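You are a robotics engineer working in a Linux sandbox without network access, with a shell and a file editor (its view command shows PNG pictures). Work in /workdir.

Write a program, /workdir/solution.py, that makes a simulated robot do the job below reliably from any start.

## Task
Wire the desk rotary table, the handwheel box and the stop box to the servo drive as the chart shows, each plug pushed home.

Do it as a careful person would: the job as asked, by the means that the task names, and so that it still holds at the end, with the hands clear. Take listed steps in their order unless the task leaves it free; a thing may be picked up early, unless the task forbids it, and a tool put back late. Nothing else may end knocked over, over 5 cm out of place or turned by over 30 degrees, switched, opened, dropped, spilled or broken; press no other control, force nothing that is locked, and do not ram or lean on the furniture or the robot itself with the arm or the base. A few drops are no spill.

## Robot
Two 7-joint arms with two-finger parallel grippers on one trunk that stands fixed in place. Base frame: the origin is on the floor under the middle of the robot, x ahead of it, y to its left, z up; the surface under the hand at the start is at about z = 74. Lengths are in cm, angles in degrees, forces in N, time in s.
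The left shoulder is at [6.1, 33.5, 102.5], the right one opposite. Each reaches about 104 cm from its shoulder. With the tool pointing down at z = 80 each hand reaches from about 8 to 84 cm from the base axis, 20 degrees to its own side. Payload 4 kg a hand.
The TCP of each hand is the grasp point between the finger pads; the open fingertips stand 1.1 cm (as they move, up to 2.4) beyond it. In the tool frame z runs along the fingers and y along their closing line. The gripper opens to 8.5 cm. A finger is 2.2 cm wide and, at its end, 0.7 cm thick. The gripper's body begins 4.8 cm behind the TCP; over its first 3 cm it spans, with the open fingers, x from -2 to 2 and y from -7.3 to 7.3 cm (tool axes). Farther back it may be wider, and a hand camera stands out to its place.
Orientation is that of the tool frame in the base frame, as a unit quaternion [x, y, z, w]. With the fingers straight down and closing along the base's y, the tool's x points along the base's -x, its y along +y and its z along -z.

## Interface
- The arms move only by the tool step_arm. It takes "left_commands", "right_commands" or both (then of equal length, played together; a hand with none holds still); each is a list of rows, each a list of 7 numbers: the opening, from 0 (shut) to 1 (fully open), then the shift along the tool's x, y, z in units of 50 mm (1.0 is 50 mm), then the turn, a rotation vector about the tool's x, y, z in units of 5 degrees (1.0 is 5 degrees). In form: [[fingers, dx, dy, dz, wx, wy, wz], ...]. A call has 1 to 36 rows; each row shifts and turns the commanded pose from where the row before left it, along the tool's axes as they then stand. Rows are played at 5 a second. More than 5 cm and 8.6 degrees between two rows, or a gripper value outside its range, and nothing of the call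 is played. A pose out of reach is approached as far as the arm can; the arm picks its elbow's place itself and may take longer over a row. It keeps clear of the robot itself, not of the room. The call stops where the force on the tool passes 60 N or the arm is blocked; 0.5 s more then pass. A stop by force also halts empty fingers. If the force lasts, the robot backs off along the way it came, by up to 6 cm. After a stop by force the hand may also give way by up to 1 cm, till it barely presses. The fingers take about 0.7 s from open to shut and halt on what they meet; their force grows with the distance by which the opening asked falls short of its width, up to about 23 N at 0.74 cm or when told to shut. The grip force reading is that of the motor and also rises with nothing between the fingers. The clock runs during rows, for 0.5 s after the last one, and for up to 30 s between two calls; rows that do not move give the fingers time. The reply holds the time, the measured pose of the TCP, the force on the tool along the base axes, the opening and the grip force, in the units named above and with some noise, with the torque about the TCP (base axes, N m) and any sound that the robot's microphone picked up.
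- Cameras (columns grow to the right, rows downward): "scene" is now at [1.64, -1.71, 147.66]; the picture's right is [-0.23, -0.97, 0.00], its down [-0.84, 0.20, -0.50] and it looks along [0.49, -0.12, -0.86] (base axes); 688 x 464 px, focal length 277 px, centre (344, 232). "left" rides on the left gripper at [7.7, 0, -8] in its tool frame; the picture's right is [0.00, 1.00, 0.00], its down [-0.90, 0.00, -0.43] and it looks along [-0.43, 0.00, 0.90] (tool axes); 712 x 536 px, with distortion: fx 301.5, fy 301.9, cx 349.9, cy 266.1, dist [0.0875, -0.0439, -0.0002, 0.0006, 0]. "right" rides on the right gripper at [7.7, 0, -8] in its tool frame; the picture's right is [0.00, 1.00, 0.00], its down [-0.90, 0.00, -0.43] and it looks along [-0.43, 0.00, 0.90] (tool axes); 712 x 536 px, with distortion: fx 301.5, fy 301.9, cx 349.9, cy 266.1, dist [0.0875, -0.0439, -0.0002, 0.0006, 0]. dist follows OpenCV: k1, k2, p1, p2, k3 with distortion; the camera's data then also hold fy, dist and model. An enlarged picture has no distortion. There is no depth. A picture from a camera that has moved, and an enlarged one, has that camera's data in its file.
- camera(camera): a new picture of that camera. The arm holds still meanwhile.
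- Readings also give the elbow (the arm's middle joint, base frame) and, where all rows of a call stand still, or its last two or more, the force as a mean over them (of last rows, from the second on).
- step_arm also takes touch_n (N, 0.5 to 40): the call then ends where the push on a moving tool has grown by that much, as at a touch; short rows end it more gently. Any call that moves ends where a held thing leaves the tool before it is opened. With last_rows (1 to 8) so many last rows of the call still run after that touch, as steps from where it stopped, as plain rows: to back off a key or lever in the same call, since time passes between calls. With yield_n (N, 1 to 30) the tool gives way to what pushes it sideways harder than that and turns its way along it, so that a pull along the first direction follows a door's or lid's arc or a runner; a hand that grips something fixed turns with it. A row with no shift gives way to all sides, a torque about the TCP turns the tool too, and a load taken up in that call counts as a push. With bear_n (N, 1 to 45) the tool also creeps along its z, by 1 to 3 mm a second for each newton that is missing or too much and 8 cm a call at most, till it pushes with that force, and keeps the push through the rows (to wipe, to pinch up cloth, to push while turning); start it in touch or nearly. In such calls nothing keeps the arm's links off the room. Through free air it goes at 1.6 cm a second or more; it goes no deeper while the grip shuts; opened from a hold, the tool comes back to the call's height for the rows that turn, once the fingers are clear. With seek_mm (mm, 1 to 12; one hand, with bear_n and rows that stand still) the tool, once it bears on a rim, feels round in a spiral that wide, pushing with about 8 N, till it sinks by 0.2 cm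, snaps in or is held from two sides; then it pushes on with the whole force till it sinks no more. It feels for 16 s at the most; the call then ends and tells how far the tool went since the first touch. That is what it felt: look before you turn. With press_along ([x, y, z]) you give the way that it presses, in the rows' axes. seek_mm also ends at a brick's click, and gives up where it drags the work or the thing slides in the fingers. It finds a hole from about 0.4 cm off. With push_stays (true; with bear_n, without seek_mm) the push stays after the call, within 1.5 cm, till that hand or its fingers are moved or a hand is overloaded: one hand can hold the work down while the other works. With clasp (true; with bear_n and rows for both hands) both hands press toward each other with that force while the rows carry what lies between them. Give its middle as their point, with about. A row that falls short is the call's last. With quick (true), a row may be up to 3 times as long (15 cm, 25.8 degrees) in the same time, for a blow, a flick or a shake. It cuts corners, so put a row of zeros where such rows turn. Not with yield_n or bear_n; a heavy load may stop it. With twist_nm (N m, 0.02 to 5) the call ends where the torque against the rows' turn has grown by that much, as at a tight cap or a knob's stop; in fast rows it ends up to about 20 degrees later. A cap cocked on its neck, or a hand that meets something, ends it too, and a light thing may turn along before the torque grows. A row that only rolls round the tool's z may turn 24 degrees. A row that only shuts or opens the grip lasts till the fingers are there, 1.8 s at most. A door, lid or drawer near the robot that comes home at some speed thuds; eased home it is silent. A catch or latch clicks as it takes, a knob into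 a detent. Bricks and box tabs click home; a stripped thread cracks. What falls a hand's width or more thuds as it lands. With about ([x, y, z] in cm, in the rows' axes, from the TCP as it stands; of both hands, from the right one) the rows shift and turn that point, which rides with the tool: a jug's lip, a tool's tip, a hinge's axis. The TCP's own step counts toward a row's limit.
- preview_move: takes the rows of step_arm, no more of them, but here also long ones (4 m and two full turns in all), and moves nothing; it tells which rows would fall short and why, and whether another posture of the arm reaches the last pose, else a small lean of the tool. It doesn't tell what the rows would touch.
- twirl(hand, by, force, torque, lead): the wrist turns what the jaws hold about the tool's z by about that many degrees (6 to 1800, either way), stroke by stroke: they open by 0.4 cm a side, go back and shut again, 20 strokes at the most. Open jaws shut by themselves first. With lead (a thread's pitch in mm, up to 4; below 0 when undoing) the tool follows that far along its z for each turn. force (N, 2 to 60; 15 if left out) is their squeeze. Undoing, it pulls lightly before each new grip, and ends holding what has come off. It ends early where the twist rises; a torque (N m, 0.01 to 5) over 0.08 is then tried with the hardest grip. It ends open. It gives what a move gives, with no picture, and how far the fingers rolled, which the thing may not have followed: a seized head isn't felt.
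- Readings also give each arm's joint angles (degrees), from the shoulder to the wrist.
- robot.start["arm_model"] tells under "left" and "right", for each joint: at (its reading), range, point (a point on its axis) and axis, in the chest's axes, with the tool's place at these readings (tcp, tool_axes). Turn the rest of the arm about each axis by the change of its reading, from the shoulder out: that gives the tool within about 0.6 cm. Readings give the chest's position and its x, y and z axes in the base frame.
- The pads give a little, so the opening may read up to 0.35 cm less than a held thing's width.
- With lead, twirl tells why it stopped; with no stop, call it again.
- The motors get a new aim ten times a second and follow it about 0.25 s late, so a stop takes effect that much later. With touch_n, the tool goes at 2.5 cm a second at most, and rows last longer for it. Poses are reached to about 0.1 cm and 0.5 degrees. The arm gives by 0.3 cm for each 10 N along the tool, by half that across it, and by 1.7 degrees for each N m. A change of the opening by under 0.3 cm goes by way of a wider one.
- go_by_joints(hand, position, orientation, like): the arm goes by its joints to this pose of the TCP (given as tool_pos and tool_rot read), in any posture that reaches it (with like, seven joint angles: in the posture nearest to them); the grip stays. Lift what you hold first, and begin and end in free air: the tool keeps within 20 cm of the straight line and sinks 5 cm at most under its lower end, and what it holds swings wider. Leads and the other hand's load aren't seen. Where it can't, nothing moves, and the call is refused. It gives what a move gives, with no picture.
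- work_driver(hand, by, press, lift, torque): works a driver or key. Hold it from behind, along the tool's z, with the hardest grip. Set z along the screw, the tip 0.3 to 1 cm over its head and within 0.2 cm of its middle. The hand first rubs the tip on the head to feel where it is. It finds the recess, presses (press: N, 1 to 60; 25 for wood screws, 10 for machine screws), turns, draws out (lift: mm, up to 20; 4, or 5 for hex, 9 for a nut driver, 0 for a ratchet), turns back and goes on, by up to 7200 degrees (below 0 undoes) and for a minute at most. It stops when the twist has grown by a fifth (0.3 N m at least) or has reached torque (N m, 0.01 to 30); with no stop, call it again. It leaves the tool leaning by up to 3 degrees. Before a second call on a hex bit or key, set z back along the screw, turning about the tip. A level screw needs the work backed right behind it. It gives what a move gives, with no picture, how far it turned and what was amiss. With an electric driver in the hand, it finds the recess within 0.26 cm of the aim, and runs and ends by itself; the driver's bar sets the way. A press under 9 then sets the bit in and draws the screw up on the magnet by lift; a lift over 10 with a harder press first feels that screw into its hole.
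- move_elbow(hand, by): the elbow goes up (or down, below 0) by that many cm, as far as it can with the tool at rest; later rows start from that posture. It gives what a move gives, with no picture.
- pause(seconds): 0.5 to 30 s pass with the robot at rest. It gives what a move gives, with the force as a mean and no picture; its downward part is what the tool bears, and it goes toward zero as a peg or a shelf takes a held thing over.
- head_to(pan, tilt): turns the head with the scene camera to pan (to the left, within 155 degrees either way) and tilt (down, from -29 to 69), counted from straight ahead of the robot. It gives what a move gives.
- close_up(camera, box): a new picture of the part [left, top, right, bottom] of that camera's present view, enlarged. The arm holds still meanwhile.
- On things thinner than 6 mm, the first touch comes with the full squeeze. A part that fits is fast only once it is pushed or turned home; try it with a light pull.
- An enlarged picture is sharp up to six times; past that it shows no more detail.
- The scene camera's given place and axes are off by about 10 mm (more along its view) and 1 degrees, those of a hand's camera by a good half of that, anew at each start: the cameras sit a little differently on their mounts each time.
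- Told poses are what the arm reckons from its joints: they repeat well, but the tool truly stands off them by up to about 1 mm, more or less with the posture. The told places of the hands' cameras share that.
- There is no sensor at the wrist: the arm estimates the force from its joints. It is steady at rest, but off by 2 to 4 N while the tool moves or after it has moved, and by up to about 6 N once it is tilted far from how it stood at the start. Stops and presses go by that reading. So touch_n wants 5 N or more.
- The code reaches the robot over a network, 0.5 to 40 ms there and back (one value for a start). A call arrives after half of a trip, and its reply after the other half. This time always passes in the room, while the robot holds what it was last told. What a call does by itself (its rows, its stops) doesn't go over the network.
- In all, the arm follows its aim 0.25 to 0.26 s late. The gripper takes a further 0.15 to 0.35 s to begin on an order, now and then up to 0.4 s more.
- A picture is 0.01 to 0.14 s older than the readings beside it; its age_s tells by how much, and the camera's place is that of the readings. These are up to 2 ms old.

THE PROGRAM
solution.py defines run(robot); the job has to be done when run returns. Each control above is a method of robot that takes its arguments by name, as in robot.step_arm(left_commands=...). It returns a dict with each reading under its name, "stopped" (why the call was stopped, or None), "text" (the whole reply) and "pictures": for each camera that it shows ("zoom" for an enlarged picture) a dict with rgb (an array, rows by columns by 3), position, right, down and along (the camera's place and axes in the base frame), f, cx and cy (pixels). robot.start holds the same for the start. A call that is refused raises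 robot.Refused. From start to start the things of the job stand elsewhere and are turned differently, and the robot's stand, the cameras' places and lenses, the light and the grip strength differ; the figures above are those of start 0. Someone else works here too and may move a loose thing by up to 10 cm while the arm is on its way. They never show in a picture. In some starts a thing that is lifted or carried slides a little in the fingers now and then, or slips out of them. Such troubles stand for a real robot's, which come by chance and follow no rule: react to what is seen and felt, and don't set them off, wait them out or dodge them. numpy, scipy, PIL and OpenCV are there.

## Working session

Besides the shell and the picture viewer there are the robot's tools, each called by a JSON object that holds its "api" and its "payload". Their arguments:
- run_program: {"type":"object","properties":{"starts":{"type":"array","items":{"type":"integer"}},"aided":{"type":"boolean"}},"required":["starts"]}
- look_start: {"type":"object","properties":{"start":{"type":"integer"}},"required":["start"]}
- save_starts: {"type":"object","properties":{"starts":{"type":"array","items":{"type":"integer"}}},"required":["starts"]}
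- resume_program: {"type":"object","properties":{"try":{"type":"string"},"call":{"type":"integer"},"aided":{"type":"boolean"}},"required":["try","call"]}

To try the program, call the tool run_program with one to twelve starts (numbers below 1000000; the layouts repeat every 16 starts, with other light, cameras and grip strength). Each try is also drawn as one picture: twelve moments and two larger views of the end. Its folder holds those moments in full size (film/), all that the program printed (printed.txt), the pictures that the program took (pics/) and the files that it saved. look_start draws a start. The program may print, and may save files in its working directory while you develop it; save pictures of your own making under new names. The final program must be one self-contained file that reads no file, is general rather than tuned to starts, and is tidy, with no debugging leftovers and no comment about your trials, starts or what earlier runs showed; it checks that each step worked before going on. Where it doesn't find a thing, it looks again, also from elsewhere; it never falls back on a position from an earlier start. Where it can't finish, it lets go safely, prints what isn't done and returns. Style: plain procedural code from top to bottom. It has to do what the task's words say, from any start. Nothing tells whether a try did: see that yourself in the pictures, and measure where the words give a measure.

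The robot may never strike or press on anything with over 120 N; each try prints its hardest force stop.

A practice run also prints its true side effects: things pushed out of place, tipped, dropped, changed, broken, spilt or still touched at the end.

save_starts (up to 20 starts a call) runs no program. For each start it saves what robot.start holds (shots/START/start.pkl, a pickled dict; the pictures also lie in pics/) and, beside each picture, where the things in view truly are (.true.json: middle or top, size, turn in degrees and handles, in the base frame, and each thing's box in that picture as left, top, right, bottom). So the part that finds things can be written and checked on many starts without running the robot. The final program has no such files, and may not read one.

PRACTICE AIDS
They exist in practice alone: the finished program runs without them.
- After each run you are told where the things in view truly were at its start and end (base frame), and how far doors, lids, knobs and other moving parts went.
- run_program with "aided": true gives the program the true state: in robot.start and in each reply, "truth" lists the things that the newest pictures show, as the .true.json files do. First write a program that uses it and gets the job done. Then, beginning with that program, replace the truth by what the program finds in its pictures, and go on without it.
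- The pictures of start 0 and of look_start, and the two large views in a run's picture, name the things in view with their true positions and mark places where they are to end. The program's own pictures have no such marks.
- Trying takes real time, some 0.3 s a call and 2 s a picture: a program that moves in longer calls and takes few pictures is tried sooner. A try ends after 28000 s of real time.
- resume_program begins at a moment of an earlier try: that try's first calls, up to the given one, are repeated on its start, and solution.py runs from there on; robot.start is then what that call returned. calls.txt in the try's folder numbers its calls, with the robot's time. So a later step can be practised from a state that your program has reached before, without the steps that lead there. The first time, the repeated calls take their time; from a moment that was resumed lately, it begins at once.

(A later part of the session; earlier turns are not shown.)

```bash
cd /workdir; sed -n 420,850p main.py
```

```text
        move(job, {hand: [(position, attitude)]}, settle=1)
        views.append(look(job, hand))
    park(job, [hand])
    return views


def find_sockets(job):
    """Find all sockets, two for each lead, and calibrate the hand cameras on them."""
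    views = []
    for shift in (0, 6, -4):
        for hand in SIDE:
            views += view_fronts(job, hand, shift)
        for _ in range(3):
            sightings = [sighting for view in views for sighting in sockets_in(job, view)]
            groups = group_sightings(job, sightings) if sightings else []
            if len(groups) < 3:
                break
            places, misfit = adjust(job, groups)
        else:
            sockets = [make_socket(job, place, group) for place, group in zip(places, groups)]
            on_drive = sum(socket.on_drive for socket in sockets)
            if misfit < 4 and on_drive == len(sockets) - on_drive == len(COLOURS):
                job.sockets = sockets
                return True
    return False


def calibrate_head(job):
    """Make the head camera agree with the hands on the sockets of the light boxes."""
    step = 0.05
    places = np.array([socket.place for socket in job.sockets if not socket.on_drive])
    view = look(job, "scene", places[:, None] + lattice((-5, 5), (-5, 5), 0).reshape(-1, 3))
    sheets = [front_sheet(job, place, 5, -7, 7, step) for place in places]
    scores = [np.subtract(*roundness(resample(view, sheet)[0], step)) for sheet in sheets]
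    common = sum(ndimage.gaussian_filter(ndimage.maximum_filter(score, 21), 4) for score in scores)
    shift = np.unravel_index(common.argmax(), common.shape)
    pixels = []
    for sheet, score in zip(sheets, scores):
        score = np.where(np.linalg.norm(sheet - sheet[shift], axis=2) < 1.6, score, -1)
        pixels.append(project(view, sheet[np.unravel_index(score.argmax(), score.shape)]))
    view.error[:] = least_squares(lambda error: np.append(project(view, places, error) - pixels, error),
                                  np.zeros(6), loss="soft_l1").x


# ---------------------------------------------------------------- reading the chart

def chart_bars(job, view):
    """The ends (left, right) of each colour's bar on the chart, in pixels."""
    grey = view.rgb.mean(2)
    behind_row = project(view, from_row(job, [[-4, 30, 8], [-4, -30, 8]]))
    bars = {}
    for colour, mask in colour_masks(job, view.rgb).items():
        for part in blobs(ndimage.binary_opening(mask, np.ones((3, 3))), 150):
            middle, direction, spread = main_axis(part[:, ::-1])
            beside = middle + np.outer([-3, 3], [-direction[1], direction[0]]) * spread[1]
            paper = ndimage.map_coordinates(grey, beside.T[::-1], order=0).max()
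            if (4 * spread[1] < spread[0] < 25 * spread[1] and paper > np.median(grey) * 0.9
                    and middle[1] < np.interp(middle[0], *behind_row.T)):
                reach = direction * np.sign(direction[0]) * spread[0] * np.sqrt(3)
                bars[colour] = np.array([middle - reach, middle + reach])
                break
    return bars


def word_match(label, field):
    """How well a socket's label matches a word anywhere in a field of the chart, at most 1."""
    best = -1.0
    for width, stretch in itertools.product(range(56, 124, 2), (0.8, 0.9, 1.0, 1.12, 1.25)):
        height = int(np.clip(stretch * width * label.shape[0] / label.shape[1], 6, 40))
        word = np.pad(cv2.resize(label, (width, height), interpolation=cv2.INTER_AREA), 2)
        best = max(best, cv2.matchTemplate(field, word, cv2.TM_CCOEFF_NORMED).max())
    return best


def read_chart(job, half_width):
    """Give each socket the colour of the chart's row that bears its label."""
    region = from_row(job, lattice((-12, -28), (-half_width, half_width), (2, 32)))
    view = look(job, "scene", region)
    bars = chart_bars(job, view)
    if len(bars) < len(COLOURS):
        return False
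    order = sorted(bars, key=lambda colour: bars[colour][:, 1].mean())
    ends = [[x, 32 + 64 * row] for row in range(len(order)) for x in (140, 280)]
    warp, _ = cv2.findHomography(np.concatenate([bars[colour] for colour in order]), np.array(ends, float))
    if warp is None:
        return False
    ink = 255 - cv2.warpPerspective(view.rgb.mean(2).astype(np.float32), warp, (420, 280))
    for on_drive, columns in ((True, np.s_[:140]), (False, np.s_[280:])):
        sockets = [socket for socket in job.sockets if socket.on_drive == on_drive]
        match = np.array([[word_match(socket.label, ink[14 + 64 * row:70 + 64 * row, columns])
                           for row in range(len(order))] for socket in sockets])
        chosen = linear_sum_assignment(-match)
        if match[chosen].min() < 0.55:
            return False
        for socket, row in zip(sockets, chosen[1]):
            socket.colour = order[row]
    return True


# ---------------------------------------------------------------- finding the leads

def cells_at(plan, layer, points):
    """A layer of a plan of the bench, read at base-frame points."""
    index = np.rint((points[..., :2] - plan.points[0, 0, :2]) / CELL).astype(int)
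    index = np.clip(index, 0, np.array(layer.shape) - 1)
    return layer[index[..., 0], index[..., 1]]


def patch(place, yaw, along, across):
    """Points of a level patch, by their distances along and across a heading."""
    return place + lattice(along, across, 0).reshape(-1, 3) @ [heading(yaw), heading(yaw + 90), UP]


def match_plug(plan, own, other, bodies, yaws):
    """The best (score, place, yaw) for a plug whose coloured body is at one of `bodies`."""
    parts = ((own + 0.4 * other, np.linspace(-1.3, 0.7, 9), np.linspace(-0.6, 0.6, 7), 1.0),
             (own, np.linspace(-1.3, 0.7, 9), (-0.95, -0.85, 0.85, 0.95), -0.5),
             (own, (0.95, 1.1), np.linspace(-0.6, 0.6, 5), -0.3),
             (own, (1.8, 2.1, 2.4), (-0.15, 0.15), -0.2),
             (plan.dark - own, (-2.2, -2.0, -1.8), (-0.2, 0, 0.2), 0.4),
             (own, (-2.8, -3.0, -3.2), (-0.1, 0.1), 0.2))
    best = (-np.inf, None, None)
    for yaw in yaws:
        places = bodies + 0.4 * heading(yaw)
        score = sum(weight * cells_at(plan, layer, patch(places[:, None], yaw, along, across)).mean(1)
                    for layer, along, across, weight in parts)
        if score.max() > best[0]:
            best = (score.max(), places[score.argmax()], yaw)
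    return best


def plugs_on(plan, colour):
    """The plugs of one colour that lie on the bench, the clearest first."""
    own = cv2.GaussianBlur(plan.masks[colour].astype(np.float32), (0, 0), 1)
    other = (plan.leads & ~plan.masks[colour]).astype(np.float32)
    bulk = cv2.GaussianBlur(own, (0, 0), 0.6 / CELL)
    peaks = np.argwhere((bulk == ndimage.maximum_filter(bulk, 15)) & (bulk > 0.42))
    matches = []
    for row, column in sorted(peaks, key=lambda peak: -bulk[tuple(peak)])[:8]:
        wide, fine = np.linspace(-0.5, 0.5, 5), np.linspace(-0.2, 0.2, 9)
        _, place, yaw = match_plug(plan, own, other, patch(plan.points[row, column], 0, wide, wide),
                                   range(0, 360, 10))
        matches.append(match_plug(plan, own, other, patch(place, yaw, fine - 0.4, fine),
                                  yaw + np.arange(-8, 9, 2)))
    plugs = []
    for score, place, yaw in sorted(matches, key=lambda match: -match[0]):
        if score > 0.8 and all(np.linalg.norm(place - plug.place) > 1.3 for plug in plugs):
            plugs.append(SimpleNamespace(colour=colour, place=place, yaw=wrapped(yaw), score=score,
                                         radius=PLUG_RADIUS))
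    return plugs


def cleaned(mask, rgb):
    """A lead's mask with streaks of glare filled in, and without specks and colour fringes."""
    mask = mask | (ndimage.binary_closing(mask, np.ones((9, 9))) & (glare(rgb) > 0))
    labels, _ = ndimage.label(mask, np.ones((3, 3)))
    return np.isin(labels, labels[ndimage.minimum_filter(mask, 3)])


def plan_of_bench(job, views, corners):
    """What the pictures show of the bench between the corners, as seen from straight above."""
    low, high = np.reshape(corners, (-1, 3)).min(0), np.reshape(corners, (-1, 3)).max(0)
    points = lattice(np.arange(low[0], high[0], CELL), np.arange(low[1], high[1], CELL),
                     job.row_origin[2] + PLUG_RADIUS)[:, :, 0]
    rgb = np.zeros(points.shape, np.uint8)
    dark, edges = np.zeros((2, *points.shape[:2]), np.float32)
    seen = np.zeros(points.shape[:2], bool)
    in_front = to_row(job, points)[..., 0] > 0.8
    for view in views:
        part, shown = resample(view, points)
        shown &= in_front & ~seen
        if shown.any():
            level = cv2.GaussianBlur(np.log(part.astype(np.float32) + 12), (0, 0), 1.2)
            rgb[shown] = part[shown]
            dark[shown] = np.clip(2.5 - 3.2 * part.max(2) / np.median(part.max(2)[shown]), 0, 1)[shown]
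            edges[shown] = cv2.morphologyEx(level, cv2.MORPH_GRADIENT, np.ones((5, 5))).max(2)[shown]
            seen |= shown
    masks = {colour: cleaned(mask & seen, rgb) for colour, mask in colour_masks(job, rgb).items()}
    plan = SimpleNamespace(points=points, rgb=rgb, masks=masks, dark=dark, bare=seen & (edges < 0.2),
                           leads=np.any(list(masks.values()), 0), plugs=[])
    for colour in COLOURS:
        plan.plugs += plugs_on(plan, colour)[:2 - len(anchors(job, colour))]
    for plug in plan.plugs:
        ray, axis = plug.place - views[0].origin, heading(plug.yaw)
        plug.place = plug.place + 0.6 * PLUG_RADIUS * (ray @ axis) / ray[2] * axis  # its top was seen, not its axis
    return plan


def survey(job):
    """A plan of the whole working area from the head camera."""
    depth = (0, job.bench_depth + 3)
    views = [look(job, "scene", from_row(job, lattice(depth, span, 0))) for span in ((-3, 60), (-56, 3))]
    return plan_of_bench(job, views, from_row(job, lattice(depth, (-56, 60), 0)))


def anchors(job, colour):
    """The places of the sockets that hold this lead."""
    return [socket.place for socket in job.sockets if socket.colour == colour and socket.filled]


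def room_for(plan, colour):
    """For each place on the plan, how far it is to anything but this lead."""
    others = ndimage.maximum_filter(plan.leads & ~plan.masks[colour], 3)
    own = ndimage.maximum_filter(silhouette(plan, colour), 15) & ~others
    return ndimage.distance_transform_edt(np.pad(plan.bare | own, 1))[1:-1, 1:-1] * CELL


def bare_spot(job, plan, colour, wish):
    """A place near `wish` where a plug of this lead can lie with room all round it."""
    out = to_row(job, plan.points)[..., 0]
    cost = np.linalg.norm(plan.points - wish, axis=2) + 5 * np.maximum(0, PLUG_ROOM - room_for(plan, colour))
    cost[(out < 9) | (out > job.bench_depth - EDGE_MARGIN)] = np.inf
    for anchor in anchors(job, colour):
        cost[np.linalg.norm(plan.points - anchor, axis=2) > LEAD_SPAN - 4] = np.inf
    return plan.points[np.unravel_index(cost.argmin(), cost.shape)]


def silhouette(plan, colour):
    """A lead's mask with the black and the metal parts of its plugs filled in."""
    mask = plan.masks[colour].astype(np.uint8)
    for plug in plan.plugs:
        if plug.colour == colour:
            ends = (patch(plug.place, plug.yaw, (-2.6, 2.2), 0) - plan.points[0, 0])[:, 1::-1] / CELL
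            cv2.polylines(mask, [np.rint(ends).astype(np.int32)], False, 1, 9)
    return mask > 0


def lies_on(plan, upper, lower):
    """Whether the lead of one colour cuts the other one's picture in two."""
    mask = silhouette(plan, lower)
    joined, _ = ndimage.label(mask | ndimage.maximum_filter(silhouette(plan, upper), 9), np.ones((3, 3)))
    wholes = [joined[tuple(piece[0])] for piece in blobs(mask, 40)]
    return len(set(wholes)) < len(wholes)


# ---------------------------------------------------------------- measuring a plug closely

def colour_evidence(view, colour):
    """From 1 where a pixel has this colour to -1 where not, bearing glare and shade."""
    rgb = cv2.GaussianBlur(view.rgb.astype(np.float32), (0, 0), 1)
    red, green, blue = np.moveaxis(rgb, -1, 0)
    excess, limit = {"orange": (red - blue, 0.38), "yellow": (red - blue, 0.33),
                     "green": (green - red, 0.17), "blue": (blue - red, 0.16)}[colour]
    return np.clip(((1 + glare(rgb)) * excess / (rgb.max(2) + 60) - limit) / 0.1, -1, 1)


def outline_of(view, place, direction, profile):
    across = np.cross(direction, UP)
    across /= np.linalg.norm(across)
    angles = np.linspace(0, 2 * np.pi, 32, endpoint=False)[:, None]
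    circle = np.cos(angles) * across + np.sin(angles) * np.cross(direction, across)
    rings = np.concatenate([place + along * direction + radius * circle for along, radius in profile])
    return cv2.convexHull(project(view, rings).astype(np.float32))


def sum_inside(running_sum, outline):
    """The sum of a picture inside a polygon, from its running sums along the rows."""
    corners = outline.reshape(-1, 2).astype(float)
    sides = np.roll(corners, -1, 0) - corners
    samples = corners + sides * np.linspace(0.025, 0.975, 20)[:, None, None]
    sums = ndimage.map_coordinates(running_sum, [samples[..., 1], samples[..., 0] - 0.5], order=1, mode="nearest")
    return sums.mean(0) @ sides[:, 1] * np.sign(cv2.contourArea(outline, True))


def fit_plug(view, colour, pose_of, guesses, steps):
    """The values for which pose_of(values) = (place, direction) best covers the plug's coloured
    body in the picture, and the share of that outline which has the colour."""
    running_sum = np.cumsum(colour_evidence(view, colour), 1, dtype=float)

    def cover(values):
        body, boot = (outline_of(view, *pose_of(values), profile) for profile in (PLUG_BODY, PLUG_BOOT))
        hidden_area, hidden = cv2.intersectConvexConvex(body, boot)
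        hidden_sum = sum_inside(running_sum, hidden) if hidden_area > 1 else 0
        return sum_inside(running_sum, body) - hidden_sum, cv2.contourArea(body) - hidden_area

    values = np.array(max(guesses, key=lambda guess: cover(guess)[0]), float)
    for _ in range(2):
        simplex = np.vstack([values, values + np.diag(steps)])
        values = minimize(lambda trial: -cover(trial)[0], values, method="Nelder-Mead",
                          options={"initial_simplex": simplex, "xatol": 0.005, "fatol": 0.5, "maxfev": 400}).x
    total, area = cover(values)
    return values, (1 + total / max(area, 1)) / 2


def measure_hold(job, hand, view, hold):
    """How the plug lies in the fingers, or None if it is not there.

    One picture tells little about its depth in the fingers, so that is kept, and so is its dip
    unless it has clearly changed.
    """
    position, axes = tool_pose(job, hand)

    def pose_of(values):
        dip = np.radians(values[2] if len(values) > 2 else hold.dip)
        return position + axes @ [*values[:2], hold.place[2]], axes @ [-np.cos(dip), 0, np.sin(dip)]

    guesses = [[hold.place[0] + slip, 0, hold.dip + dip]
               for slip in (-0.8, -0.4, 0, 0.4, 0.8) for dip in (-30, -15, 0, 15)]
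    values, share = fit_plug(view, hold.colour, pose_of, guesses, (0.2, 0.1, 5))
    if share < 0.7 or abs(values[1]) > 0.5 or abs(values[0] - hold.place[0]) > 2.5:
        return None
    if abs(values[2] - hold.dip) < 8:
        values = np.append(fit_plug(view, hold.colour, pose_of, [values[:2]], (0.2, 0.1))[0], hold.dip)
    return SimpleNamespace(colour=hold.colour, place=np.append(values[:2], hold.place[2]), dip=values[2])


# ---------------------------------------------------------------- choosing a grip

def hand_points(opening):
    """Points on the outside of the fingers, the gripper's body and the camera, in the tool frame."""
    half = opening / 2
    profile = np.array([(1.1, half + 0.7, FINGERTIP), (1.1, half + 0.7, 0.6), (1.35, half + 1.4, 0.3),
                        (1.5, half + 3.2, -2.7), (1.5, 6.9, -6.5), (2.0, 6.9, -7.8)])
    edge = np.concatenate([np.linspace(a, b, 4) for a, b in zip(profile, profile[1:])])
    inner = [(1.1, half, FINGERTIP), (2.0, half + 1.2, -2.2), (2.0, 2.0, -4.8), (3.8, 2.0, -7.8), (4.8, 4.8, -16)]
    fingers = np.vstack([edge, inner])[:, None] * lattice((-1, 0, 1), (-1, 1), 1).reshape(-1, 3)
    camera = CAMERA_MOUNT + lattice((-2.5, 0, 2.8), (-2.3, 0, 2.3), (2, -2))
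    return np.vstack([fingers.reshape(-1, 3), camera.reshape(-1, 3)])


def clearance(job, points):
    """The least distance from the points to the devices, their controls, the chart and the plugs that are in."""
    out, left, up = to_row(job, points).T
    along = to_row(job, [socket.place for socket in job.sockets if not socket.on_drive])[:, 1]
    past_row = np.maximum(left - along.max(), along.min() - left) - 3.8
    past_boxes = np.abs(left[:, None] - along).min(1) - 3.8
    gaps = [np.max([out + setback, up - height, aside], 0).min()
            for setback, height, aside in ((0, 8, past_row), (1, 12.5, past_boxes), (9, 36, past_row - 10))]
    inward = heading(job.row_yaw)
    gaps += [distance_to_rod(points, socket.place - 2.2 * inward, inward, 2.2).min() - 1
             for socket in job.sockets if socket.filled]
    return min(gaps)


def strain(hand, position, attitude):
    """0 for a pose that the arm takes with ease, more for an awkward one, infinite beyond its reach."""
    offset = position - WRIST_LENGTH * tool_axes(attitude)[:, 2] - SHOULDER * [1, SIDE[hand], 1]
    twist = SIDE[hand] * (attitude[0] - yaw_of(offset))
    if np.linalg.norm(offset) > WRIST_REACH or not -35 < twist < 290 or not -70 < SIDE[hand] * attitude[0] < 250:
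        return np.inf
    return (0.1 * max(0, -twist) + 0.2 * max(0, SIDE[hand] * attitude[0] - 180)
            + 4 * max(0, 25.5 - np.linalg.norm(offset)))


def finger_room(plan, thing):
    """The (cost, opening, place along the thing) at which the fingers meet the least of other leads."""
    other = plan.leads & ~plan.masks[thing.colour]
    is_plug = thing.radius == PLUG_RADIUS
    neighbours = [plug for plug in plan.plugs if plug is not thing]
    options = []
    for gap, along in itertools.product((0.45, 0.28, 0.75, 1.1), (PINCH, PINCH - 0.4) if is_plug else (0,)):
        length = along + np.linspace(-1.2, 1.2, 13)
        inside = thing.radius + gap
        cost = 2 * abs(gap - 0.45) + 8 * (along < PINCH)
        cost += 400 * cells_at(plan, other, patch(thing.place, thing.yaw, length,
                                                  thing.radius * np.linspace(-0.5, 0.5, 5))).mean()
        for side in (-1, 1):
            under = patch(thing.place, thing.yaw, length, side * (inside + np.linspace(0, 0.8, 9)))
            between = patch(thing.place, thing.yaw, length, side * np.linspace(thing.radius, inside, 6))
            cost += 25 * np.sqrt(cells_at(plan, plan.leads, under).mean())
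            cost += 30 * np.sqrt(cells_at(plan, other, np.vstack([under, between])).mean())
            for plug in neighbours:
                apart = distance_to_rod(np.vstack([under, between]), plug.place, heading(plug.yaw), 1.8).min()
                cost += 150 * max(0, PLUG_RADIUS - apart)
        options.append((cost, 2 * inside, along))
    cost, opening, along = min(options)
    if is_plug:
        cost += 60 * cells_at(plan, other, patch(thing.place, thing.yaw, np.linspace(-3, 2.5, 23), 0)).mean()
    return cost, opening, along


def choose_grip(job, plan, thing, hands, cost_limit):
    """The most upright grip on a plug or a bit of cable that keeps the hand off everything, or None."""
    crowding, opening, along = finger_room(plan, thing)
    is_plug = thing.radius == PLUG_RADIUS
    pinch = thing.place + along * heading(thing.yaw)
    pinch[2] = job.row_origin[2] + thing.radius
    rolls = (0, -5, 5, -10, 10, -15, 15, -20, 20, -25, 25) if is_plug else (0, -5, 5, -10, 10)
    best = None
    for hand, flip, roll, pitch in itertools.product(hands, (0,) if is_plug else (0, 180), rolls,
                                                     (0, 8, -8, 16, -16, 25, -25)):
        attitude = (hand_yaw(hand, thing.yaw + flip), roll, pitch)
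        axes = tool_axes(attitude)
        corner_drop = 1.1 * abs(axes[2, 0]) + (thing.radius + 0.7) * abs(axes[2, 1])
        bite = (thing.radius - corner_drop) / -axes[2, 2]
        position = pinch - (FINGERTIP - bite) * axes[:, 2]
        cost = crowding + 0.7 * abs(roll) + 0.5 * abs(pitch) + 5 * (pitch < 0) + strain(hand, position, attitude)
        cost += 0.02 * abs(position[1] - SIDE[hand] * SHOULDER[1])
        cost += 12 * sum(hand == failed and np.linalg.norm(place - thing.place) < 2 for failed, place in job.failures)
        bite += 0.55 * abs(axes[2, 0])
        if bite < 0 or cost >= (best.cost if best else cost_limit):
            continue
        width = min(opening, 2 * thing.radius + 0.6) if abs(roll) > 10 else opening
        body = position + hand_points(width) @ axes.T
        if clearance(job, np.vstack([body - back * axes[:, 2] for back in (0, 1.5, 3, 4.5)])) > 0.3:
            best = SimpleNamespace(hand=hand, position=position, attitude=attitude, opening=width,
                                   cost=cost, bite=bite, thing=thing)
    return best


def cable_bits(plan, colour):
    """Straight bits of a lead's cable, about 1.5 cm apart."""
    points = plan.points[plan.masks[colour]]
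    bits = []
    free = np.ones(len(points), bool)
    while free.any():
        apart = np.linalg.norm(points - points[free.argmax()], axis=1)
        free &= apart > 1.5
        if (apart < 1.5).sum() > 70:
            middle, direction, spread = main_axis(points[apart < 1.5])
            if spread[0] > 0.75 and spread[1] < 0.23:
                bits.append(SimpleNamespace(colour=colour, place=middle, yaw=yaw_of(direction), radius=CABLE_RADIUS))
    return bits


# ---------------------------------------------------------------- picking up and laying down

def route_to(job, hand, goal, attitude, height):
    """Waypoints to a pose with the fingertips that high on the way, swinging out from the devices if need be."""
    start, start_attitude = way_up(job, hand, height)
    end = goal + max(0.0, height + FINGERTIP - to_row(job, goal)[2]) * UP
    body = hand_points(max(job.opening[hand], job.now[hand + "_grip_width"]))
    for least_out in (-20, 4, 6, 8, 10, 12):
        first, last = (place - max(0.0, least_out - to_row(job, place)[0]) * heading(job.row_yaw)
                       for place in (start, end))
        swept = [place + body @ tool_axes(turned).T for place, turned in
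                 zip(np.linspace(first, last, 25), np.linspace(start_attitude, attitude, 25))]
        if clearance(job, np.vstack(swept)) > 0.6:
            break
    return [(start, start_attitude), (first, start_attitude), (last, attitude), (goal, attitude)]
```

```bash
cd /workdir; sed -n 850,1272p main.py
```

```text
def carry(job, goals, height):
    """Lift what the hands hold, leaving the lead a little slack, and take it to the given poses."""
    routes = {}
    for hand, goal in goals.items():
        route = route_to(job, hand, *goal, height)
        slack = -1.2 * heading(tool_attitude(job, hand)[0]) * (height > DRAW_HEIGHT)
        routes[hand] = [(place + slack, attitude) for place, attitude in route[:2]] + route[2:]
    return move(job, routes, pace=2.5)


def look_at_bench(job, hand, place):
    return plan_of_bench(job, [look(job, hand)], place + lattice((-9, 9), (-9, 9), 0))


def pick_up(job, grip):
    """Close in on the thing, looking twice on the way, and grip it. Gives the hold, or None."""
    hand, thing = grip.hand, grip.thing
    for height, tolerance in ((11, 6), (4.5, 1.2)):
        job.opening[hand] = grip.opening
        above = grip.position - height * tool_axes(grip.attitude)[:, 2]
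        route = route_to(job, hand, above, grip.attitude, 0) if height > CARRY_HEIGHT else [(above, grip.attitude)]
        if not move(job, {hand: route}):
            return None
        plan = look_at_bench(job, hand, thing.place)
        things = plan.plugs if thing.radius == PLUG_RADIUS else cable_bits(plan, thing.colour)
        things = [(np.linalg.norm(seen.place - thing.place), seen) for seen in things if seen.colour == thing.colour]
        moved, thing = min(things, key=lambda entry: entry[0], default=(np.inf, None))
        grip = choose_grip(job, plan, thing, [hand], job.cost_limit + 15) if moved < tolerance else None
        if grip is None:
            return None
    fingers = tool_axes(grip.attitude)[:, 2]
    if abs(grip.opening - job.opening[hand]) > 0.1:
        set_fingers(job, hand, grip.opening)
    if not move(job, {hand: [(grip.position - 1.5 * fingers, grip.attitude)]}, pace=2):
        return None
    slide(job, hand, 1.55 * fingers, 0.25, touch_n=7)
    if (grip.position - tool_pose(job, hand)[0]) @ fingers > thing.radius:
        return None
    if abs(set_fingers(job, hand, 0) - 2 * thing.radius + 0.05) > 0.33:
        set_fingers(job, hand, grip.opening)
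        return None
    position, axes = tool_pose(job, hand)
    place = axes.T @ (thing.place - (PLUG_RADIUS - thing.radius) * UP - position)
    return SimpleNamespace(colour=thing.colour, place=place * [1, 0, 1], dip=grip.attitude[2])


def take(job, grips):
    """Make all the grips and give each hand's hold; if one fails, let go again and give None."""
    holds = {}
    for grip in sorted(grips, key=lambda grip: -grip.cost):
        hold = pick_up(job, grip)
        if hold is None:
            job.failures.append((grip.hand, grip.thing.place))
            let_go(job, holds)
            return None
        holds[grip.hand] = hold
    return holds


def let_go(job, hands):
    if hands:
        job.opening.update({hand: min(job.now[hand + "_grip_width"] + 1, FULL_OPENING) for hand in hands})
        play(job, dict.fromkeys(hands, [STILL] * 2))


def bench_pose(hand, hold, place, yaw):
    """The hand's (position, attitude) with the held thing lying at a place on the bench."""
    poses = []
    for roll, pitch in itertools.product((0, -10, 10, -20, 20), (0, -10, 10, -20, 20)):
        attitude = (hand_yaw(hand, yaw), roll, np.clip(hold.dip, -20, 20) + pitch)
        position = place - tool_axes(attitude) @ hold.place
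        cost = min(strain(hand, position, attitude), 100) + 0.3 * abs(roll) + 0.5 * abs(pitch)
        poses.append((cost, position, attitude))
    return min(poses, key=lambda pose: pose[0])[1:]


def lay_down(job, holds, places, height=CARRY_HEIGHT):
    """Carry what each hand holds to its (place, yaw) on the bench and let go of it there."""
    poses = {hand: bench_pose(hand, hold, *places[hand]) for hand, hold in holds.items()}
    carry(job, {hand: (position + 1.2 * UP, attitude) for hand, (position, attitude) in poses.items()}, height)
    for hand, (position, _) in poses.items():
        slide(job, hand, (position[2] + 0.1 - tool_pose(job, hand)[0][2]) * UP, 0.35, touch_n=7)
    let_go(job, holds)


# ---------------------------------------------------------------- plugging in

def socket_pose(job, hand, hold, place):
    """The hand's (position, attitude) with the held plug home in a socket, or None if there is none."""
    options = []
    for roll in range(-40, 41, 5):
        attitude = (job.row_yaw, roll, hold.dip)
        axes = tool_axes(attitude)
        position = place - PLUG_SHOULDER * heading(job.row_yaw) - axes @ hold.place
        cost = strain(hand, position + 1.5 * heading(job.row_yaw), attitude) + 0.2 * abs(roll)
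        if np.isfinite(cost) and clearance(job, position + hand_points(2 * PLUG_RADIUS) @ axes.T) > -0.1:
            options.append((cost, position, attitude))
    return min(options, key=lambda option: option[0])[1:] if options else None


def sight_socket(job, view, socket):
    """The socket's place as this picture shows it between the fingers."""
    step = 0.025
    points = front_sheet(job, socket.place, 1.6, -1.6, 1.6, step)
    ring, _ = roundness(resample(view, points)[0], step)
    near = np.where(np.linalg.norm(points - socket.place, axis=2) < 0.35, ring, 0)
    if near.max() < 0.3:
        return socket.place
    return peak_point(ring, points, *np.unravel_index(near.argmax(), near.shape))


def short_of(job, hand, home):
    return (home - tool_pose(job, hand)[0]) @ heading(job.row_yaw)


def has_snapped(job):
    return "snap" in job.heard and "pop" not in job.heard.split("snap")[-1]


def push_home(job, hand, home):
    """Feel for the hole if the pin rests on its rim, then push; True once the plug has snapped home."""
    inward = heading(job.row_yaw)
    along = [float(value) for value in tool_pose(job, hand)[1].T @ inward]
    for reach in (4, 7):
        if short_of(job, hand, home) > PIN_LENGTH - 0.35 and not has_snapped(job):
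            play(job, {hand: [STILL] * 3}, bear_n=12, seek_mm=reach, press_along=along)
    for force in (18, 26):
        short = short_of(job, hand, home)
        if short < PIN_LENGTH - 0.25 and not has_snapped(job):
            if slide(job, hand, (max(short, 0) + ARM_GIVE * force) * inward, 0.25, touch_n=force):
                slide(job, hand, -0.9 * ARM_GIVE * force * inward, 0.5)
    return has_snapped(job)


def plug_in(job, hand, hold, socket):
    """Aim the held plug at its socket by sight, push it home and let go; True if that worked."""
    inward = heading(job.row_yaw)
    home, attitude = socket_pose(job, hand, hold, socket.place)
    for _ in range(4):
        if not move(job, {hand: [(home - AIM_DISTANCE * inward, attitude)]}, pace=1.5, settle=1):
            return False
        position, axes = tool_pose(job, hand)
        view = look(job, hand, position + lattice((-9, 3), (-2, 2), (1, 2.5)) @ axes.T)
        hold = measure_hold(job, hand, view, hold) if job.now[hand + "_grip_width"] > 1 else None
        pose = hold and socket_pose(job, hand, hold, socket.place)
        if pose is None:
            return False
        home, attitude = pose[0] + sight_socket(job, view, socket) - socket.place, pose[1]
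        if not move(job, {hand: [(home - (PIN_LENGTH + 0.7) * inward, attitude)]}, pace=1):
            return False
        job.heard = ""
        slide(job, hand, (short_of(job, hand, home) + 0.3) * inward, 0.15, touch_n=8)
        early = short_of(job, hand, home) - PIN_LENGTH
        if early > 0.15:
            # The plug lies farther along the camera's line of sight than was thought.
            hold.place += early * (hold.place - CAMERA_MOUNT) / (CAMERA_MOUNT - hold.place)[0]
        elif push_home(job, hand, home):
            socket.filled = True
            leave_plug(job, hand)
            return True
        slide(job, hand, (short_of(job, hand, home) - 2.2) * inward, 0.4)
    return False


def leave_plug(job, hand):
    set_fingers(job, hand, 2.8)
    slide(job, hand, 1.5 * UP - 0.6 * heading(job.row_yaw), 2)
    park(job, [hand])


def wire_lead(job, plan, grips, sockets):
    """Take the plugs of one lead to their sockets together, then plug in one after the other."""
    holds = take(job, grips)
    if holds is None:
        return
    inward = heading(job.row_yaw)
    sockets = {grip.hand: socket for grip, socket in zip(grips, sockets)}
    poses = {hand: socket_pose(job, hand, holds[hand], socket.place) for hand, socket in sockets.items()}
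    if all(poses.values()):
        goals = {hand: (home - AIM_DISTANCE * inward + UP, attitude) for hand, (home, attitude) in poses.items()}
        if len(goals) == 2:
            (first, _), (second, _) = goals.values()
            second += (second - first) * max(0, HANDS_APART / np.linalg.norm(second - first) - 1)
        carry(job, goals, CARRY_HEIGHT)
        for hand, socket in sockets.items():
            if job.now[hand + "_grip_width"] > 1 and plug_in(job, hand, holds[hand], socket):
                del holds[hand]
            elif job.now[hand + "_grip_width"] < 0.2:
                del holds[hand]
                park(job, [hand])
            elif len(holds) == 2:
                aside = SIDE[hand] * 0.5 * HANDS_APART * heading(job.row_yaw + 90)
                move(job, {hand: [(goals[hand][0] + aside - 2 * inward + 2 * UP, goals[hand][1])]}, pace=2)
    places = {grip.hand: (grip.thing.place, grip.thing.yaw) for grip in grips}
    for anchor in anchors(job, grips[0].thing.colour) if holds else ():
        for hand in holds:
            side = np.sign(to_row(job, sockets[hand].place)[1] - to_row(job, anchor)[1])
            wish = anchor + [11, 30 * side, 0] @ row_axes(job)
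            places[hand] = bare_spot(job, plan, holds[hand].colour, wish), job.row_yaw + 65 * side
    if holds:
        lay_down(job, holds, places)


def move_lead(job, grips, places, height):
    holds = take(job, grips)
    if holds:
        lay_down(job, holds, {grip.hand: place for grip, place in zip(grips, places)}, height)


# ---------------------------------------------------------------- deciding what comes next

def lead_layout(job, plan, colour):
    """A lead's sockets and loose plugs; the inner plug is the one for the drive."""
    drive, device = sorted((s for s in job.sockets if s.colour == colour), key=lambda s: not s.on_drive)
    drive_at, device_at = to_row(job, [drive.place, device.place])[:, 1]
    side = np.sign(device_at - drive_at)
    plugs = sorted((plug for plug in plan.plugs if plug.colour == colour),
                   key=lambda plug: side * to_row(job, plug.place)[1])
    bits = [bit for bit in cable_bits(plan, colour) if to_row(job, bit.place)[0] < job.bench_depth - 1]
    course = to_row(job, [thing.place for thing in bits + plugs] or [device.place])
    lead = SimpleNamespace(colour=colour, drive=drive, device=device, drive_at=drive_at, device_at=device_at,
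                           side=side, bits=bits, course=course, loose=not anchors(job, colour), inner=None, outer=None)
    if len(plugs) == 2:
        lead.inner, lead.outer = plugs
    elif plugs:
        is_outer = drive.filled or (lead.loose and side * (course[-1, 1] - course[:, 1].mean()) > 0)
        lead.inner, lead.outer = (None, plugs[0]) if is_outer else (plugs[0], None)
    return lead


def overreach(lead, mark):
    """How far a lead reaches past a place along the row, away from its own side."""
    return (lead.side * (mark - lead.course[:, 1])).max()


def hindrance(lead, other):
    """How much another lead speaks against wiring this one now."""
    if other.side != lead.side:
        if other.loose:
            return 40 * (overreach(other, lead.drive_at) > -3)
        return 150 * (overreach(lead, other.drive_at) > 3)
    if not other.loose:
        return 0
    is_narrower = lead.side * (other.device_at - lead.device_at) < 0
    return 90 if is_narrower else 60 * ((lead.side * (other.course[:, 1] - lead.device_at)).max() < 6)


def free_lane(job, plan, lead):
    """(Place, yaw) for the inner and the outer plug with the lead straight on its own side of the bench."""
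    room = room_for(plan, lead.colour)
    others = np.reshape([plug.place for plug in plan.plugs if plug.colour != lead.colour], (-1, 3))
    depths = np.linspace(9, job.bench_depth - EDGE_MARGIN, 11)
    lanes = []
    for inner_out, outer_out, shift in itertools.product(depths, depths, (-1.5, 0, 2, 4)):
        run = np.sqrt((LEAD_SPAN - 0.5) ** 2 - (outer_out - inner_out) ** 2)
        inner, outer = from_row(job, [[inner_out, lead.drive_at + lead.side * shift, PLUG_RADIUS],
                                      [outer_out, lead.drive_at + lead.side * (shift + run), PLUG_RADIUS]])
        yaw = yaw_of(outer - inner)
        gaps = cells_at(plan, room, np.linspace(inner, outer, 45))
        apart = distance_to_rod(others, (inner + outer) / 2, heading(yaw), LEAD_SPAN / 2)
        cost = (5 * np.maximum(0, PLUG_ROOM - gaps[[0, -1]]).sum() + 2 * np.maximum(0, 2 - gaps).sum()
                + 6 * np.maximum(0, PLUG_ROOM - apart).sum() + abs(shift) - 0.1 * inner_out + 0.05 * outer_out)
        lanes.append((cost, (inner, yaw + 180), (outer, yaw)))
    return min(lanes, key=lambda lane: lane[0])[1:]


def drawn_place(job, plan, lead):
    """(Place, yaw) to which the outer plug has to be drawn for the inner one to end before its socket."""
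    out = np.clip(to_row(job, lead.outer.place)[0], 11, job.bench_depth - EDGE_MARGIN)
    wish = from_row(job, [out, lead.drive_at + lead.side * (LEAD_SPAN - 0.5), PLUG_RADIUS])
    return bare_spot(job, plan, lead.colour, wish), job.row_yaw + 90 * lead.side


def free_plug(job, plan, lead, plug):
    """Bring out a plug that cannot be seen or gripped well, by whatever part of its lead is to be had."""
    others = [other for other in (lead.inner, lead.outer) if other is not None and other is not plug]
    fixed = anchors(job, lead.colour)
    job.cost_limit += 4
    if not lead.bits:
        return
    known = (fixed + [thing.place for thing in others + lead.bits])[0]
    end = plug.place if plug else max(lead.bits, key=lambda bit: np.linalg.norm(bit.place - known)).place
    options = []
    for thing in lead.bits + others + [plug] * (plug is not None):
        apart = np.linalg.norm(thing.place - end)
        if thing is plug or (apart > 4 and all(np.linalg.norm(thing.place - anchor) > 15 for anchor in fixed)):
            grip = choose_grip(job, plan, thing, SIDE, job.cost_limit)
            if grip:
                options.append((grip.cost + 1.5 * apart + 10 * (thing is not plug), apart, grip))
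    if options:
        _, apart, grip = min(options, key=lambda option: option[0])
        start = grip.thing.place
        pull = (start - end) / max(apart, 1) * np.clip(apart - 6, 0, 7)
        goal = to_row(job, start + bare_spot(job, plan, lead.colour, end + pull) - end)
        goal = np.clip(goal, [8, -52, 0], [job.bench_depth - EDGE_MARGIN, 52, grip.thing.radius])
        move_lead(job, [grip], [(from_row(job, goal), grip.attitude[0])], 4)


def usual_hold(colour):
    return SimpleNamespace(colour=colour, place=np.array([PINCH, 0, FINGERTIP - PLUG_RADIUS]), dip=0)


def firm_grip(job, plan, plug, socket, hands):
    """A grip that is deep enough to push with, by a hand that reaches the socket; or None."""
    hands = [hand for hand in hands if socket_pose(job, hand, usual_hold(socket.colour), socket.place)]
    grip = plug and choose_grip(job, plan, plug, hands, job.cost_limit)
    return grip if grip and grip.bite > 0.3 else None


def steps_for(job, plan, leads, lead):
    """What could be done with this lead now, as (cost, kind, function, arguments)."""
    others = [other for other in leads if other is not lead]
    uppers = [other for other in others if lies_on(plan, other.colour, lead.colour)]
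    covered = sum(other.loose for other in uppers)
    against = 80 * covered + sum(hindrance(lead, other) for other in others)
    astray = overreach(lead, lead.drive_at) > 3
    steps = []
    for plug, socket in ((lead.inner, lead.drive), (lead.outer, lead.device)):
        if not socket.filled:
            grip = firm_grip(job, plan, plug, socket, SIDE)
            if grip:
                steps.append((against + grip.cost + 130 * lead.loose, "wire", wire_lead, (plan, [grip], [socket])))
            steps.append((150 if grip else 65 + 0.2 * against, "free", free_plug, (plan, lead, plug)))
    if lead.inner and lead.outer and np.linalg.norm(lead.inner.place - lead.outer.place) > HANDS_APART + 4:
        hands = sorted(SIDE, key=lambda hand: lead.side * SIDE[hand])
        ends = list(zip(hands, (lead.inner, lead.outer), (lead.drive, lead.device)))
        grips = [firm_grip(job, plan, plug, socket, [hand]) for hand, plug, socket in ends]
        if all(grips):
            steps.append((against + sum(grip.cost for grip in grips), "wire", wire_lead,
                          (plan, grips, [lead.drive, lead.device])))
        grips = [choose_grip(job, plan, plug, [hand], job.cost_limit) for hand, plug, _ in ends]
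        covers = any(other.loose and lies_on(plan, lead.colour, other.colour) for other in others)
        if all(grips):
            steps.append((20 + 80 * len(uppers) + 70 * (not astray and not covers) + sum(grip.cost for grip in grips) / 2,
                          "move", move_lead, (grips, free_lane(job, plan, lead), CARRY_HEIGHT)))
    if lead.loose and lead.outer and overreach(lead, lead.drive_at) > 6:
        grip = choose_grip(job, plan, lead.outer, SIDE, job.cost_limit)
        if grip:
            steps.append((45 + 10 * covered + grip.cost / 2, "draw", move_lead,
                          ([grip], [drawn_place(job, plan, lead)], DRAW_HEIGHT)))
    return steps


def next_step(job, plan):
    """The best step as (cost, (colour, kind), function, arguments); one that was tried before costs more."""
    leads = [lead_layout(job, plan, colour) for colour in COLOURS]
    steps = [(cost + 25 * job.tried.count((lead.colour, kind)), (lead.colour, kind), function, arguments)
             for lead in leads for cost, kind, function, arguments in steps_for(job, plan, leads, lead)]
    return min(steps, key=lambda step: step[0])


def do_next_step(job):
    unwind_arms(job)
    _, name, function, arguments = next_step(job, survey(job))
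    job.tried.append(name)
    function(job, *arguments)
    park(job, SIDE)


# ---------------------------------------------------------------- checking the plugs

def seat_gap(job, socket):
    """How far the plug in this socket is from home, or None if the socket is empty."""
    def pose_of(shift):
        return socket.place + [shift[0] + PLUG_SHOULDER, shift[1], 0] @ row_axes(job), heading(job.row_yaw)

    view = look(job, "scene", socket.place + lattice((-8, 4), (-6, 6), 0))
    (gap, aside), share = fit_plug(view, socket.colour, pose_of, [(0, 0), (0.4, 0), (0.8, 0)], (0.15, 0.1))
    job.dbg = (gap, aside, share)
    return gap if share > 0.6 and gap < 1.3 and abs(aside) < 0.5 else None


def check_plugs(job):
    """Look at every plug that was put in."""
    for socket in job.sockets:
        if socket.filled:
            seat_gap(job, socket)


# ---------------------------------------------------------------- the job

def wire_up(job):
    """Do the whole job; gives what is not done, or None."""
    park(job, SIDE)
    for pan, tilt in ((0, 55), (15, 48), (-15, 48), (0, 40)):
        job.now = job.robot.head_to(pan=pan, tilt=tilt)
        if find_drive(job):
            break
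    else:
        return "the servo drive was not found, so nothing is wired"
    if not find_sockets(job):
        return "the sockets were not all found, so nothing is wired"
    calibrate_head(job)
    if not any(read_chart(job, half_width) for half_width in (32, 42, 55)):
        return "the chart could not be read, so nothing is wired"
    for _ in range(MOST_STEPS):
        do_next_step(job)
        if all(socket.filled for socket in job.sockets):
            check_plugs(job)
            return None
    return "no plug is home in: " + ", ".join(
        f"the {'drive' if socket.on_drive else 'device'} socket of the {socket.colour} lead"
        for socket in job.sockets if not socket.filled)


def new_job(robot):
    job = SimpleNamespace(
        robot=robot, now=robot.start, heard="", opening=dict.fromkeys(SIDE, FULL_OPENING),
        camera_error={camera: np.zeros(6) for camera in ("scene", *SIDE)}, whole_view={}, mount_axes={},
        row_origin=BENCH_HEIGHT * UP, row_yaw=0.0, bench_depth=None, bench_tint=None, sockets=[],
        tried=[], failures=[], cost_limit=40)
    for hand in SIDE:
        job.whole_view[hand] = as_view(job, hand, robot.start["pictures"][hand])
        job.mount_axes[hand] = tool_pose(job, hand)[1].T @ job.whole_view[hand].axes
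    return job


def run(robot):
    job = new_job(robot)
    undone = wire_up(job)
    print(f"Not done: {undone}." if undone else "All plugs are home.")
```

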